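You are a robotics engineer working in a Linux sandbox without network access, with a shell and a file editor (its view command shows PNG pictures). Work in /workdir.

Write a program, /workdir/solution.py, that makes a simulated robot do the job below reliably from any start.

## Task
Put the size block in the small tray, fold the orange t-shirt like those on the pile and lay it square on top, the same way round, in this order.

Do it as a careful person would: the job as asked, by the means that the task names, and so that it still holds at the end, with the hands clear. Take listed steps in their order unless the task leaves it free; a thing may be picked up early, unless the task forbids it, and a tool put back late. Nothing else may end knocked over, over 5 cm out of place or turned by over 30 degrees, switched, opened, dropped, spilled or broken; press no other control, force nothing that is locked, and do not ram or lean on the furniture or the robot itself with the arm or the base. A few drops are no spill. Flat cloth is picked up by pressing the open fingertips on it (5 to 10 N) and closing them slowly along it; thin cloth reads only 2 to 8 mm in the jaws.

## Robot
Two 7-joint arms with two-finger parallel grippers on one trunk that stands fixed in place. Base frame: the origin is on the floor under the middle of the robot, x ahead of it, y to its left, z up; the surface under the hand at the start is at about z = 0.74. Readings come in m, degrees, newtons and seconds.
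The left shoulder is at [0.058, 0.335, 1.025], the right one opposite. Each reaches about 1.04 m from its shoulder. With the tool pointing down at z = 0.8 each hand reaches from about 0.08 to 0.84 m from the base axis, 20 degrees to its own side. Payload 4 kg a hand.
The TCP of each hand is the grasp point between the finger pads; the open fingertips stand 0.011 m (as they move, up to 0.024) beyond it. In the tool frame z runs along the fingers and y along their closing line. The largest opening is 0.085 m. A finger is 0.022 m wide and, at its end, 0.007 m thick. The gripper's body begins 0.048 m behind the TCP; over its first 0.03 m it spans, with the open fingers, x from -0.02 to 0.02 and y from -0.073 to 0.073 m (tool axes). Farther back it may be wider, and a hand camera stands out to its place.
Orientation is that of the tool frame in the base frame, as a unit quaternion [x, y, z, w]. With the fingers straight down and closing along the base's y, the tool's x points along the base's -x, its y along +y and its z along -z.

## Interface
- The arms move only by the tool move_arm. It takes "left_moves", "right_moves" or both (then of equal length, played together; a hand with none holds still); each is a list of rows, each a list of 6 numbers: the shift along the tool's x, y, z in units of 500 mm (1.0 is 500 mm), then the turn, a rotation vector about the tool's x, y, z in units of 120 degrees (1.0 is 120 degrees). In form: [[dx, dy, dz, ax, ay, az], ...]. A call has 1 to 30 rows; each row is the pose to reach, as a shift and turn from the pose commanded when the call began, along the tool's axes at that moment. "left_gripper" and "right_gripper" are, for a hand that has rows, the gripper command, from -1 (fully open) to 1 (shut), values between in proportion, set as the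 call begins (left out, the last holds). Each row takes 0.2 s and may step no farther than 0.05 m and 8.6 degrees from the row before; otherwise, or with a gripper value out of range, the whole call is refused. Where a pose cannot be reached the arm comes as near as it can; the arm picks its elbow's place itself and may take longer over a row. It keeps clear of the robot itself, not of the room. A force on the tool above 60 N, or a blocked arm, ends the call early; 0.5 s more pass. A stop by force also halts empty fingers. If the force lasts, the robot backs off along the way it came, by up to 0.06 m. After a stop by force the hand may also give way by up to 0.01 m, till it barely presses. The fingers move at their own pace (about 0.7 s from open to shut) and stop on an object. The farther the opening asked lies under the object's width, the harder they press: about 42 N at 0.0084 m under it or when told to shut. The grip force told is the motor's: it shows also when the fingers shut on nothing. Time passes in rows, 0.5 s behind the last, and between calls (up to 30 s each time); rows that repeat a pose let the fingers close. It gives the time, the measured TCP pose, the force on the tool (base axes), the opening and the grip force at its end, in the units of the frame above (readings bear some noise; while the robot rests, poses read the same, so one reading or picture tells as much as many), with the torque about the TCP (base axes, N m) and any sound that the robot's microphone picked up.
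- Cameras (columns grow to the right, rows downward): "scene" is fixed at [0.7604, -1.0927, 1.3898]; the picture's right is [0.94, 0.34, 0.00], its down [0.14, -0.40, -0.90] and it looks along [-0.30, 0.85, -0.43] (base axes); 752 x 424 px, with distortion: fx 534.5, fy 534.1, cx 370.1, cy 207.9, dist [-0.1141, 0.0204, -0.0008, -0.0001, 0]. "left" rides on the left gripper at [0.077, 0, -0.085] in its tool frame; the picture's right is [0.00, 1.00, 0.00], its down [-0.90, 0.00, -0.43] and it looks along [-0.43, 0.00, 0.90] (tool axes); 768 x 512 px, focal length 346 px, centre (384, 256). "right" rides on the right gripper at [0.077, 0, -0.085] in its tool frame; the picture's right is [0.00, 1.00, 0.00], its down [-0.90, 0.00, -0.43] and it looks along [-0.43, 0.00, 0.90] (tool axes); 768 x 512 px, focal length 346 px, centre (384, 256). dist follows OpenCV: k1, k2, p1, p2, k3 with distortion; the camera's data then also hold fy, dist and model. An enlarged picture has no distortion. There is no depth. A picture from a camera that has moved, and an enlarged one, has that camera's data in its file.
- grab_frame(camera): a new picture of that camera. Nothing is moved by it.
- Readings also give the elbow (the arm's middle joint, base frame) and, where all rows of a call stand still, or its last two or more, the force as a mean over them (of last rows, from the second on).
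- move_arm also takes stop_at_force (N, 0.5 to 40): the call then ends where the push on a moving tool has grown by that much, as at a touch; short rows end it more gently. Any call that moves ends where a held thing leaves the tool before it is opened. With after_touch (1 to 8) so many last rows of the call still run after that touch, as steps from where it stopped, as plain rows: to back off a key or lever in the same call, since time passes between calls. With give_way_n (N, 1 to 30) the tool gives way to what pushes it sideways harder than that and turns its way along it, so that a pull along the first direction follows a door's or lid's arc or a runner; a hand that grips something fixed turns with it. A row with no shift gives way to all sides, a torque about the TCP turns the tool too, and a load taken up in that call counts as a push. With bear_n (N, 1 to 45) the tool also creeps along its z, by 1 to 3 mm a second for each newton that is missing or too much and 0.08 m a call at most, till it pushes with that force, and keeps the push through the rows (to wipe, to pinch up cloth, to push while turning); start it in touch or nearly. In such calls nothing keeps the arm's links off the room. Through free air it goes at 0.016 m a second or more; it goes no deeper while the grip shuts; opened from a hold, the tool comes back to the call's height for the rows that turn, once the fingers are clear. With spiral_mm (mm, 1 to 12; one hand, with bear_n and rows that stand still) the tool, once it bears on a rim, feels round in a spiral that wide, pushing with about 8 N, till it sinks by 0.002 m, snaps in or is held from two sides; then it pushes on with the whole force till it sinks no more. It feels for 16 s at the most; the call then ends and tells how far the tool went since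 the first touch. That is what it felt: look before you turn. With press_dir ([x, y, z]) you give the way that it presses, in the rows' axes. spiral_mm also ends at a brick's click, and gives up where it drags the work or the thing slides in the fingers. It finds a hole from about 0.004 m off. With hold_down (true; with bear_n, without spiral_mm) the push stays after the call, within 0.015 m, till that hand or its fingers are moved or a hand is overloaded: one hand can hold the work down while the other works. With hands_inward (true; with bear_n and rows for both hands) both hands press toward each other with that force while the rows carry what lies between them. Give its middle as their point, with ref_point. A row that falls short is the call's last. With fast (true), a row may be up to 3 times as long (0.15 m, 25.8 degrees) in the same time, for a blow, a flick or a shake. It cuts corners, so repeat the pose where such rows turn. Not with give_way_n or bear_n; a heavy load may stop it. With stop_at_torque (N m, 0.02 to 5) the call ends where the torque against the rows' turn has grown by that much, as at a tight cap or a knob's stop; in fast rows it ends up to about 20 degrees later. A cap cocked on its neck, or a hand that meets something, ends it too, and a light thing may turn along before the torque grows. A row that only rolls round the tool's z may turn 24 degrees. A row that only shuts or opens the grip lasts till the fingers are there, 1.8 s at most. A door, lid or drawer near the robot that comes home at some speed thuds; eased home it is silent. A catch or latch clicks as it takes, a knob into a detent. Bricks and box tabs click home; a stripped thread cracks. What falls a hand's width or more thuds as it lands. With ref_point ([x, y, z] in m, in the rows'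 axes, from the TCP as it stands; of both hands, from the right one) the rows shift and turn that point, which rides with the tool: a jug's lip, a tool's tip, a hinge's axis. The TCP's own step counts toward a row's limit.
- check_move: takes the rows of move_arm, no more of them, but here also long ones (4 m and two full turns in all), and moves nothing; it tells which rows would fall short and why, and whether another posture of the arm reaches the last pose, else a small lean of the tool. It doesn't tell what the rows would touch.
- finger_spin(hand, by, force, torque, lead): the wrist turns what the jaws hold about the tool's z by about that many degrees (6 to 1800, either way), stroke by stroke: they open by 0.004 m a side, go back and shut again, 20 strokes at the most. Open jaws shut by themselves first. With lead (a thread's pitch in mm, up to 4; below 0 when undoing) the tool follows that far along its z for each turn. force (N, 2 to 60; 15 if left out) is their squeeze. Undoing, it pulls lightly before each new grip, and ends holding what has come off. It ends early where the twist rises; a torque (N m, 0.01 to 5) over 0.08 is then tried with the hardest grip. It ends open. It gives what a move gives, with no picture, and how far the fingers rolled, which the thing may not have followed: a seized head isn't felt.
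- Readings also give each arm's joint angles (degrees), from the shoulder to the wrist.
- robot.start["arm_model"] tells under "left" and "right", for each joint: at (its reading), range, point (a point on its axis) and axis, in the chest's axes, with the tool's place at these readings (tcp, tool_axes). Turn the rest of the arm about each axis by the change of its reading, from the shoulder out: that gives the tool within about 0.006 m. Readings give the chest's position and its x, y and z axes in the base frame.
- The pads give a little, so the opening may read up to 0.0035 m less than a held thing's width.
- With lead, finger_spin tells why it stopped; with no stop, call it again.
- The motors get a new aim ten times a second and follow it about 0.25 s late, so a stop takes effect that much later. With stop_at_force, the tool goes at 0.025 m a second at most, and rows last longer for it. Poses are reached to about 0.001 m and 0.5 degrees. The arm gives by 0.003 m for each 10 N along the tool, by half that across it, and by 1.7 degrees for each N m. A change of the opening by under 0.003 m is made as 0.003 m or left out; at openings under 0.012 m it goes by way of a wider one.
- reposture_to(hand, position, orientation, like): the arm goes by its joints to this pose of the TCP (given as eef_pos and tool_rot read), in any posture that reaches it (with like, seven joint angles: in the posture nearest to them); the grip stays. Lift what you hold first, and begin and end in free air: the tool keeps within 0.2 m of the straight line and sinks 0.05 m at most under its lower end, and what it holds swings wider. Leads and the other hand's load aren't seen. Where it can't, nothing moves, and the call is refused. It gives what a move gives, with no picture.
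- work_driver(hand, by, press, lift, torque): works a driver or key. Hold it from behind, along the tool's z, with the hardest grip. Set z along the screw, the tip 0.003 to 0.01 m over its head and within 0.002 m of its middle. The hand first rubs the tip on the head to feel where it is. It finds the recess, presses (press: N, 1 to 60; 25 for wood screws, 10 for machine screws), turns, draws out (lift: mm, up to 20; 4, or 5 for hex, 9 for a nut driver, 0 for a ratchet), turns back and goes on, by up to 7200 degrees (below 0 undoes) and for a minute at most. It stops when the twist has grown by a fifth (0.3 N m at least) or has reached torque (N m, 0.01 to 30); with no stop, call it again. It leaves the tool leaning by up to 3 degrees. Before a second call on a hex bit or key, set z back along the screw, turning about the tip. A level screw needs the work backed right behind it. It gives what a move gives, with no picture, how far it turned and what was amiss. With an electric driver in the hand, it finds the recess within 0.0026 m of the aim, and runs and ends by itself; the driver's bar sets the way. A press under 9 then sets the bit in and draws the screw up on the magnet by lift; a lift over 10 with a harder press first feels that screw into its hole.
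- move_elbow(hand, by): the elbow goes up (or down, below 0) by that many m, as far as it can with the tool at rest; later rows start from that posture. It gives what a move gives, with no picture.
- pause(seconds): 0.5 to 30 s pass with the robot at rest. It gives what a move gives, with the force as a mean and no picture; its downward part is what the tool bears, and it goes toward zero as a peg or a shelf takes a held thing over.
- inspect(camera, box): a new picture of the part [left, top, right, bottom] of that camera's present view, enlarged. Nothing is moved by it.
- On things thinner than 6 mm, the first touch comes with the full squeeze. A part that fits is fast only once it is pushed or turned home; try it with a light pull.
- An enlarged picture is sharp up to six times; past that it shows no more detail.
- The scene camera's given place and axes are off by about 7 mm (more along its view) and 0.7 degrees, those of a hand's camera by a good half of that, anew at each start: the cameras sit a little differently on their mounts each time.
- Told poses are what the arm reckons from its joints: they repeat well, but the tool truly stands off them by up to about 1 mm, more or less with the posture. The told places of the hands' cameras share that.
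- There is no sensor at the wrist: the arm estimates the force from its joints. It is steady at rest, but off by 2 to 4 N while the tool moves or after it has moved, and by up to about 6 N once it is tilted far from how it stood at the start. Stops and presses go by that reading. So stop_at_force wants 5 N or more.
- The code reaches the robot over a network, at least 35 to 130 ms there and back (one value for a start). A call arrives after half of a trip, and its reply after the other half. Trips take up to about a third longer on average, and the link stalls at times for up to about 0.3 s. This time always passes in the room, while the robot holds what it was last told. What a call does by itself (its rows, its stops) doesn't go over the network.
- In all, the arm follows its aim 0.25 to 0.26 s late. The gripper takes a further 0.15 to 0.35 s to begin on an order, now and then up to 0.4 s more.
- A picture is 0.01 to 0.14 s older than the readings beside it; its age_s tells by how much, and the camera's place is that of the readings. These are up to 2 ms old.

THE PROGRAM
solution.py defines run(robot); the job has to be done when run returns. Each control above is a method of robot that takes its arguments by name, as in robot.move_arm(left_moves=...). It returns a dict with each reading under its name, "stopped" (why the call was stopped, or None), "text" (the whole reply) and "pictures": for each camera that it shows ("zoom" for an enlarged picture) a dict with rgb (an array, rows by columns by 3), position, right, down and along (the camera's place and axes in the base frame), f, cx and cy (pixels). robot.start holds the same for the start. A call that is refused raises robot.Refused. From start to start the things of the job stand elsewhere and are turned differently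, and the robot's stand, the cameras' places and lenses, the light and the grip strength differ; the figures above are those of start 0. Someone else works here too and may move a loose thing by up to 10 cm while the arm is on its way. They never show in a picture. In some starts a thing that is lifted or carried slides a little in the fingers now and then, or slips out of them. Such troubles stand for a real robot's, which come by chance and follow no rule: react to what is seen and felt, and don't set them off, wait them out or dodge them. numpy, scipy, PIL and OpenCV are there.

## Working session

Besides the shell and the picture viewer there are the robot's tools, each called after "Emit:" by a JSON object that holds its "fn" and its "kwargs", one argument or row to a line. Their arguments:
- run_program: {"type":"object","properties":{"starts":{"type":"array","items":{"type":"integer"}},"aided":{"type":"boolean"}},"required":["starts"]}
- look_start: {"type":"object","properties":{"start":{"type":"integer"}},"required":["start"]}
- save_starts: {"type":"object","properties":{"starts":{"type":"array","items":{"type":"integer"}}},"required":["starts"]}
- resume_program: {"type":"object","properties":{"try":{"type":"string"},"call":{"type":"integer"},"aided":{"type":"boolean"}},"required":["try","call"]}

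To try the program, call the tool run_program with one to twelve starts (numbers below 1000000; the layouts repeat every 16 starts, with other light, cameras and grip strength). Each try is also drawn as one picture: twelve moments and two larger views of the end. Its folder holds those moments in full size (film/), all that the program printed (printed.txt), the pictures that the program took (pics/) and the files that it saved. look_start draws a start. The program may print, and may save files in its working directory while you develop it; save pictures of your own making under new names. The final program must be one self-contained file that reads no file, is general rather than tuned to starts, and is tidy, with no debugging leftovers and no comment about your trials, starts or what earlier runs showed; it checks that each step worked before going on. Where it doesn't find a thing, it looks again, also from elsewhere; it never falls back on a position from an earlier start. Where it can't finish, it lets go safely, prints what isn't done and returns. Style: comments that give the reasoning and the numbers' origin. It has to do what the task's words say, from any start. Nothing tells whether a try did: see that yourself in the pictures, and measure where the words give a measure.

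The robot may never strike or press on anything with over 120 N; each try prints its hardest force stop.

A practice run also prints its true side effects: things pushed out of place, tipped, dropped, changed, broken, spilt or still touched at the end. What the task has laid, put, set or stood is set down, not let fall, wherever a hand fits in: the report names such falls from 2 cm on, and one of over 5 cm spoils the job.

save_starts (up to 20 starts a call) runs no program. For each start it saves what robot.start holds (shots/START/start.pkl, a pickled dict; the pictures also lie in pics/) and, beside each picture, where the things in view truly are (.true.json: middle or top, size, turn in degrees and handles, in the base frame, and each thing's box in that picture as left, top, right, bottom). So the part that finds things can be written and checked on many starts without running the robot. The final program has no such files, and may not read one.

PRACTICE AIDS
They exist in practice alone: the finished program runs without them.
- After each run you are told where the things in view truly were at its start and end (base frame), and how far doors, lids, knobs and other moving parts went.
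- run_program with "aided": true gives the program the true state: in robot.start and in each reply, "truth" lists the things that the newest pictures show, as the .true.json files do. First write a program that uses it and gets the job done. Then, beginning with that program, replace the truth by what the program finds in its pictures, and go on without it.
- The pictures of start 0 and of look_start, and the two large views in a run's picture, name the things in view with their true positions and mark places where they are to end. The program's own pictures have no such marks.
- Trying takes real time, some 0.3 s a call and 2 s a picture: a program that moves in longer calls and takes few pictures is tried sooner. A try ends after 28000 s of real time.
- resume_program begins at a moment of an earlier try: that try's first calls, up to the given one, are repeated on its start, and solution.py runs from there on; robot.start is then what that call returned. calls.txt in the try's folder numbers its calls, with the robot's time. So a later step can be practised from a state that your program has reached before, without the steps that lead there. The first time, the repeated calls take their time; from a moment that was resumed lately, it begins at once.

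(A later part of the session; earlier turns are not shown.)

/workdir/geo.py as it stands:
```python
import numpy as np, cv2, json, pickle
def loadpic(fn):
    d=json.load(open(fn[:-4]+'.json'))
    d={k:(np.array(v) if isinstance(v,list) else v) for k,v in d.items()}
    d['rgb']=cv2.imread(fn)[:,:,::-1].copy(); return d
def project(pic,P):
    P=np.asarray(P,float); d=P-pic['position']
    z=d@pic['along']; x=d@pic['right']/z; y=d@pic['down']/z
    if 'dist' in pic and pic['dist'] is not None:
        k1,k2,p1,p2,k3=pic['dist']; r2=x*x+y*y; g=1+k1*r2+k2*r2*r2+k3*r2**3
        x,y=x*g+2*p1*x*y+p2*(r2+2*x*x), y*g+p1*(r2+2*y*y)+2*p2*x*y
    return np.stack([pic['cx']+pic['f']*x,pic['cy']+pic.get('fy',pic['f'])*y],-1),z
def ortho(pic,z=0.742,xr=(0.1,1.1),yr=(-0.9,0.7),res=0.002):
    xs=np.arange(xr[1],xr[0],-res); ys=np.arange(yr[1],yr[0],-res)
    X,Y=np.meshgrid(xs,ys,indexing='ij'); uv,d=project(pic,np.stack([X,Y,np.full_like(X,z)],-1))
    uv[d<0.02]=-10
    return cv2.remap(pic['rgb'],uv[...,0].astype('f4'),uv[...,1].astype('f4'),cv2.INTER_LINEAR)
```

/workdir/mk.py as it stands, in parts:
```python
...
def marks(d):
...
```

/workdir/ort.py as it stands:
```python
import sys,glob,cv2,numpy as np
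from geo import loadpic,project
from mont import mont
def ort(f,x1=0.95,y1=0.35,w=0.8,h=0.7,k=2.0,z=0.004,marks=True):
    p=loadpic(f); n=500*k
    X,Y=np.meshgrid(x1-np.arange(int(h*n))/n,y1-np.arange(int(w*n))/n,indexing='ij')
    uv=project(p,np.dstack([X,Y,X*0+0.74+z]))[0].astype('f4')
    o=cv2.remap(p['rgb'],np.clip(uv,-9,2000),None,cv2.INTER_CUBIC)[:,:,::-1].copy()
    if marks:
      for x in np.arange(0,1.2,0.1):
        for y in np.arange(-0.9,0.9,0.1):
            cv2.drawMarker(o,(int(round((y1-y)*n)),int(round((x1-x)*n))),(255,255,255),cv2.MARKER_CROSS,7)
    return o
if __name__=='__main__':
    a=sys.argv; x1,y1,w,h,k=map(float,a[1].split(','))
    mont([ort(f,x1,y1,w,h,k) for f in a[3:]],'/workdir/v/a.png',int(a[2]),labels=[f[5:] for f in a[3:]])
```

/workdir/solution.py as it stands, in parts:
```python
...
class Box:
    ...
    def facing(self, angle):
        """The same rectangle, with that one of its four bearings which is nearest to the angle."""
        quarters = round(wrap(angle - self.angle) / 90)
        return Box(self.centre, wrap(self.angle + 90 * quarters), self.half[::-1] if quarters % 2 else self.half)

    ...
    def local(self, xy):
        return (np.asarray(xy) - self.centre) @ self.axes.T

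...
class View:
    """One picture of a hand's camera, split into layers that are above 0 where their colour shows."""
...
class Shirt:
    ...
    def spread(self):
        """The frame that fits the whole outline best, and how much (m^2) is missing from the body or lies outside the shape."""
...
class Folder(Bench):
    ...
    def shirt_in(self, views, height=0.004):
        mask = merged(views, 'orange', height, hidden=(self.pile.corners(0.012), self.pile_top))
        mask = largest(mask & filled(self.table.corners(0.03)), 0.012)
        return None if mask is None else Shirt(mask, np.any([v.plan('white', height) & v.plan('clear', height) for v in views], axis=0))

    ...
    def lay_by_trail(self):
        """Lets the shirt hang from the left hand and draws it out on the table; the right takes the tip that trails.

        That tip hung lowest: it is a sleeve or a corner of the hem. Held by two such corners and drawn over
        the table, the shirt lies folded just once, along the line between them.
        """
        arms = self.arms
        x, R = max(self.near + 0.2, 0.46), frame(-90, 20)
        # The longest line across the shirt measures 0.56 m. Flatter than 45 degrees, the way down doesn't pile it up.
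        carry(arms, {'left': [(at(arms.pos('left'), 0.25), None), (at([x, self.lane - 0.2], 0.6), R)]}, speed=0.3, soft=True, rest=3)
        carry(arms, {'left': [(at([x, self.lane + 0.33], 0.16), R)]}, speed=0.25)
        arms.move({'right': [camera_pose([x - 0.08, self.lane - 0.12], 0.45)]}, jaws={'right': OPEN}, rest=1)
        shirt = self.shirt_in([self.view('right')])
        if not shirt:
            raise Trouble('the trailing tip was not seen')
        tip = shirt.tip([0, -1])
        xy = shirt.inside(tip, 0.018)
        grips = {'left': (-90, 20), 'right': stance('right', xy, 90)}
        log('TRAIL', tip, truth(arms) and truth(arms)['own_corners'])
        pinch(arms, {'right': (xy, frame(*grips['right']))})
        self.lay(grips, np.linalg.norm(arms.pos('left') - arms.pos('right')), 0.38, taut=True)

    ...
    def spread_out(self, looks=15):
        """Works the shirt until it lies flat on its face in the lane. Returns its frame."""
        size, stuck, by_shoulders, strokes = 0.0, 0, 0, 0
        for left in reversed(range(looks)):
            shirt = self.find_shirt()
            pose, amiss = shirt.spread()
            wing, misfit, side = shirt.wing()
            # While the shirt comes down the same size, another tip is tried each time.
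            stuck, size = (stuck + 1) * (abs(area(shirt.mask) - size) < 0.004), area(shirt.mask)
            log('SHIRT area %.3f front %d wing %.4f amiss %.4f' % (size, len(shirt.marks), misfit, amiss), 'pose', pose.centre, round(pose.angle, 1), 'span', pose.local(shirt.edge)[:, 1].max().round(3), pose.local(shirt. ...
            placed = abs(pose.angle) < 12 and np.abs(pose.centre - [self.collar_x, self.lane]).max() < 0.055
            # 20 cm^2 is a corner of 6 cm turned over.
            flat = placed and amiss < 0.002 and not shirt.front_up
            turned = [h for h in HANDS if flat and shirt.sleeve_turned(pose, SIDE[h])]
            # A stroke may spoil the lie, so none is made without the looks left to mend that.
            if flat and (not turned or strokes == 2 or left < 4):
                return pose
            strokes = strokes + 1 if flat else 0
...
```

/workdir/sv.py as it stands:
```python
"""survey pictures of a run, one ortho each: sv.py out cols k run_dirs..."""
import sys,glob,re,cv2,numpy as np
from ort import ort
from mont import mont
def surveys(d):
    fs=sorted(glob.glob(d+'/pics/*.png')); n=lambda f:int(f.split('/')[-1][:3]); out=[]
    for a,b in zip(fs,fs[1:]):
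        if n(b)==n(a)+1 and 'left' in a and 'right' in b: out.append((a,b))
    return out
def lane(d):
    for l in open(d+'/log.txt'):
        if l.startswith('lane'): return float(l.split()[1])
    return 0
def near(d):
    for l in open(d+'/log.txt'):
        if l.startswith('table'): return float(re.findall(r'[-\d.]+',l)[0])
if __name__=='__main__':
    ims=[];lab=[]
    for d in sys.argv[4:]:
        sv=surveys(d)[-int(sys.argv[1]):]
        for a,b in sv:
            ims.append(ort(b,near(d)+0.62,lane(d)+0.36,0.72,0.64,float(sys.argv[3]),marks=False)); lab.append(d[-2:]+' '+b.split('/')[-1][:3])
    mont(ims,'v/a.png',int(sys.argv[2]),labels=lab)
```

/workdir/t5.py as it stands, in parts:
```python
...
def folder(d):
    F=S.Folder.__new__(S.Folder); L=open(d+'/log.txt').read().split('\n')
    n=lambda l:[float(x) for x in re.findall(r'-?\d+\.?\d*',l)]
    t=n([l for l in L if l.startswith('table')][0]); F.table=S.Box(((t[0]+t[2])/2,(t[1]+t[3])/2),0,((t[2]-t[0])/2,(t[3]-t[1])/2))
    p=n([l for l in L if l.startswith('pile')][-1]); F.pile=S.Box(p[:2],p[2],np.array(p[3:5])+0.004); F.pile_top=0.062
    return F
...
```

View /workdir/v/a.png

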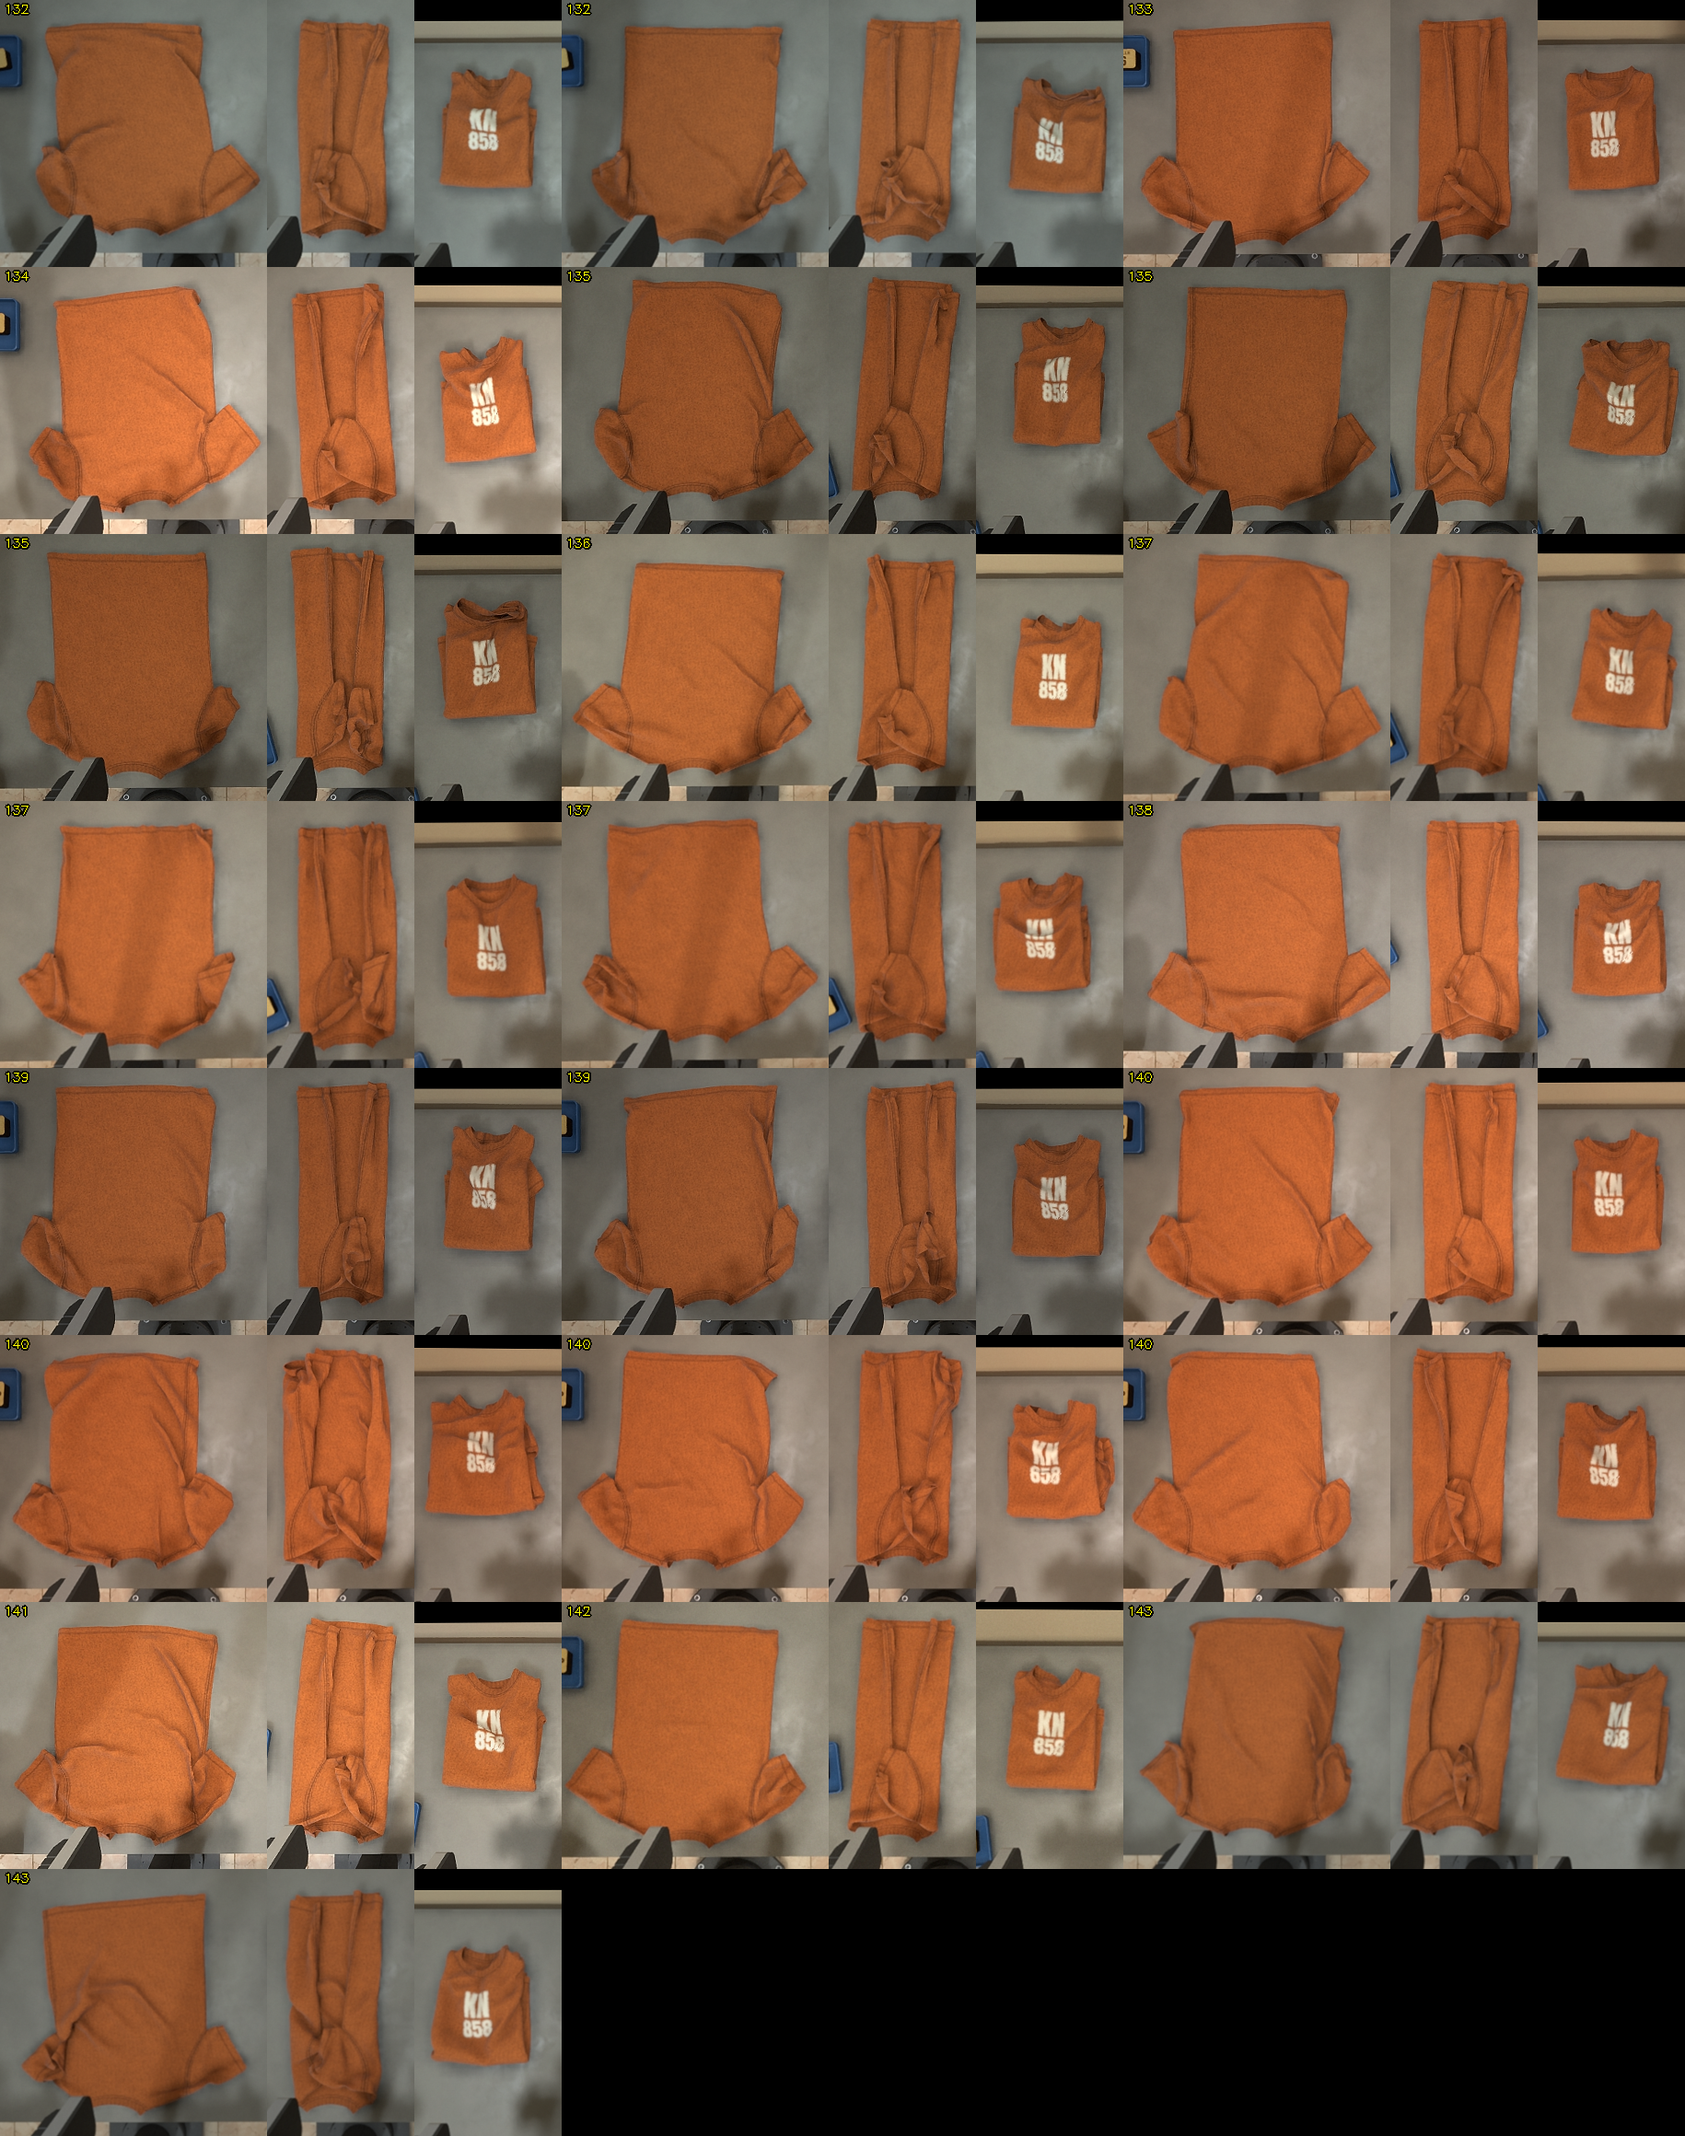

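```bash
cd /workdir && cat > hm.py <<'E'
import sys,re,ast
from mk import *
from geo import loadpic
import solution as S
from t5 import folder
np.set_printoptions(precision=3,suppress=True,linewidth=200)
for d in sys.argv[1:]:
    M=marks(d); F=folder(d); P=F.pile.facing(0); line=''
    for i,(l,a,b) in enumerate(M):
        if l.startswith('SHIRT'):
            am=float(re.search(r'amiss (\S+)',l)[1])
            nxt=M[i+1][0] if i+1<len(M) else ''
            if nxt.startswith('side') or nxt.startswith('SMOOTH'):
                sh=F.shirt_in([S.View(loadpic(f),0.085) for f in (a,b) if f]); pose,_=sh.spread(); lo=pose.local(sh.edge)
                w=[[int(1000*(s*lo[np.abs(lo[:,0]-x)<0.008,1]).max(initial=0)) for x in (0.3,0.38,0.43,0.465)] for s in (1,-1)]
                t=ast.literal_eval(l[l.index('truth')+6:]); tc=pose.local(np.array(t)[:2,:2])
                print(d[-3:],nxt[:4],'amiss %.4f'%am,w,'true',(tc*1000).round().astype(int).tolist())
        if l.startswith('END'):
            t=ast.literal_eval(l[l.index('{'):]); o=P.local(np.array(t['own_corners'])[:,:2]); print('        END hem',(o[:2]*1000).round().astype(int).tolist())
        if l.startswith('BUNDLE'): print('        ',re.search(r'fit.*fill \S+',l)[0])
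E
python hm.py runs/031_start* | grep -v SMOO
```

```text
132 side amiss 0.0016 [[170, 173, 189, 190], [157, 144, 150, 147]] true [[463, 187], [460, -150]]
         fit [0.244 0.197] extent [0.256 0.201] out [-0.001 -0.003] [0.011 0.001] fill 0.899
        END hem [[46, 35], [35, -59]]
132 side amiss 0.0000 [[168, 167, 167, 168], [163, 165, 169, 171]] true [[462, 165], [468, -176]]
         fit [0.223 0.204] extent [0.244 0.207] out [-0.002 -0.002] [0.019 0.001] fill 0.892
        END hem [[57, 42], [67, -45]]
133 side amiss 0.0000 [[168, 165, 162, 162], [166, 169, 174, 175]] true [[480, 171], [478, -168]]
         fit [0.249 0.19 ] extent [0.257 0.194] out [-0.001 -0.003] [0.006 0.002] fill 0.946
        END hem [[60, 42], [59, -44]]
134 side amiss 0.0008 [[155, 156, 154, 156], [169, 173, 161, 154]] true [[465, 157], [442, -144]]
         fit [0.237 0.191] extent [0.256 0.199] out [-0.002 -0.002] [0.018 0.006] fill 0.869
        END hem [[54, 58], [35, -53]]
135 side amiss 0.0005 [[157, 156, 151, 153], [164, 170, 173, 164]] true [[467, 136], [440, -158]]
         fit [0.258 0.19 ] extent [0.275 0.194] out [-0.004 -0.001] [0.012 0.002] fill 0.901
135 side amiss 0.0000 [[170, 169, 170, 168], [169, 171, 174, 172]] true [[469, 156], [468, -154]]
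         fit [0.241 0.21 ] extent [0.257 0.214] out [-0.003 -0.001] [0.013 0.002] fill 0.896
        END hem [[57, 25], [75, -73]]
135 side amiss 0.0000 [[169, 170, 173, 176], [168, 167, 168, 165]] true [[482, 177], [471, -164]]
         fit [0.242 0.198] extent [0.256 0.211] out [-0.001 -0.01 ] [0.013 0.003] fill 0.866
        END hem [[57, 34], [52, -47]]
136 side amiss 0.0014 [[157, 153, 149, 145], [167, 171, 175, 177]] true [[482, 129], [478, -176]]
         fit [0.231 0.184] extent [0.246 0.188] out [-0.002 -0.002] [0.013 0.002] fill 0.911
        END hem [[86, 56], [62, -32]]
137 side amiss 0.0008 [[164, 168, 168, 169], [162, 158, 158, 141]] true [[467, 163], [432, -124]]
         fit [0.238 0.201] extent [0.259 0.204] out [-0.002 -0.002] [0.019 0.001] fill 0.876
        END hem [[61, 66], [64, -44]]
137 side amiss 0.0000 [[167, 160, 157, 159], [166, 171, 167, 164]] true [[476, 161], [465, -145]]
         fit [0.244 0.204] extent [0.26  0.214] out [-0.003 -0.006] [0.012 0.004] fill 0.885
        END hem [[61, 50], [63, -48]]
137 side amiss 0.0001 [[173, 172, 169, 167], [157, 157, 157, 154]] true [[476, 161], [477, -142]]
         fit [0.237 0.204] extent [0.25  0.208] out [-0.002 -0.003] [0.011 0.001] fill 0.893
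        END hem [[56, 44], [45, -100]]
138 side amiss 0.0004 [[171, 173, 174, 171], [172, 169, 164, 171]] true [[479, 160], [470, -164]]
         fit [0.237 0.195] extent [0.245 0.199] out [-0.002 -0.001] [0.006 0.002] fill 0.916
        END hem [[70, 44], [50, -38]]
139 side amiss 0.0001 [[171, 166, 167, 169], [164, 171, 176, 170]] true [[469, 158], [455, -152]]
         fit [0.255 0.19 ] extent [0.27  0.211] out [-0.001 -0.019] [0.015 0.001] fill 0.845
139 side amiss 0.0002 [[156, 154, 147, 154], [162, 162, 171, 178]] true [[459, 156], [464, -170]]
         fit [0.243 0.195] extent [0.261 0.2  ] out [-0.001 -0.002] [0.017 0.003] fill 0.896
        END hem [[46, 68], [40, -39]]
140 side amiss 0.0002 [[169, 165, 163, 167], [164, 166, 170, 176]] true [[472, 164], [463, -176]]
         fit [0.242 0.192] extent [0.266 0.197] out [-0.002 -0.003] [0.021 0.002] fill 0.877
140 side amiss 0.0015 [[158, 167, 173, 152], [159, 156, 154, 157]] true [[430, 126], [472, -136]]
         fit [0.237 0.232] extent [0.271 0.255] out [-0.002 -0.02 ] [0.032 0.003] fill 0.791
140 side amiss 0.0020 [[169, 169, 169, 168], [156, 147, 151, 145]] true [[471, 156], [447, -159]]
         fit [0.237 0.225] extent [0.254 0.229] out [-0.003 -0.003] [0.013 0.001] fill 0.843
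140 side amiss 0.0011 [[166, 175, 172, 169], [161, 156, 153, 142]] true [[452, 147], [464, -133]]
         fit [0.234 0.206] extent [0.249 0.209] out [-0.001 -0.001] [0.014 0.002] fill 0.893
        END hem [[64, 74], [46, -124]]
141 side amiss 0.0009 [[168, 169, 171, 170], [165, 169, 174, 173]] true [[465, 158], [466, -173]]
         fit [0.241 0.2  ] extent [0.261 0.214] out [-0.001 -0.012] [0.019 0.002] fill 0.859
        END hem [[44, 51], [25, -51]]
142 side amiss 0.0000 [[169, 170, 169, 168], [169, 171, 175, 173]] true [[477, 157], [483, -165]]
         fit [0.248 0.192] extent [0.26  0.198] out [-0.001 -0.004] [0.011 0.002] fill 0.907
        END hem [[58, 37], [53, -49]]
143 side amiss 0.0012 [[164, 151, 141, 149], [160, 170, 176, 178]] true [[461, 150], [448, -176]]
         fit [0.242 0.214] extent [0.267 0.222] out [-0.002 -0.002] [0.024 0.006] fill 0.855
143 side amiss 0.0018 [[167, 173, 174, 164], [169, 168, 171, 174]] true [[451, 162], [473, -173]]
         fit [0.238 0.2  ] extent [0.255 0.205] out [-0.004 -0.003] [0.013 0.003] fill 0.881
        END hem [[55, 31], [56, -36]]
```

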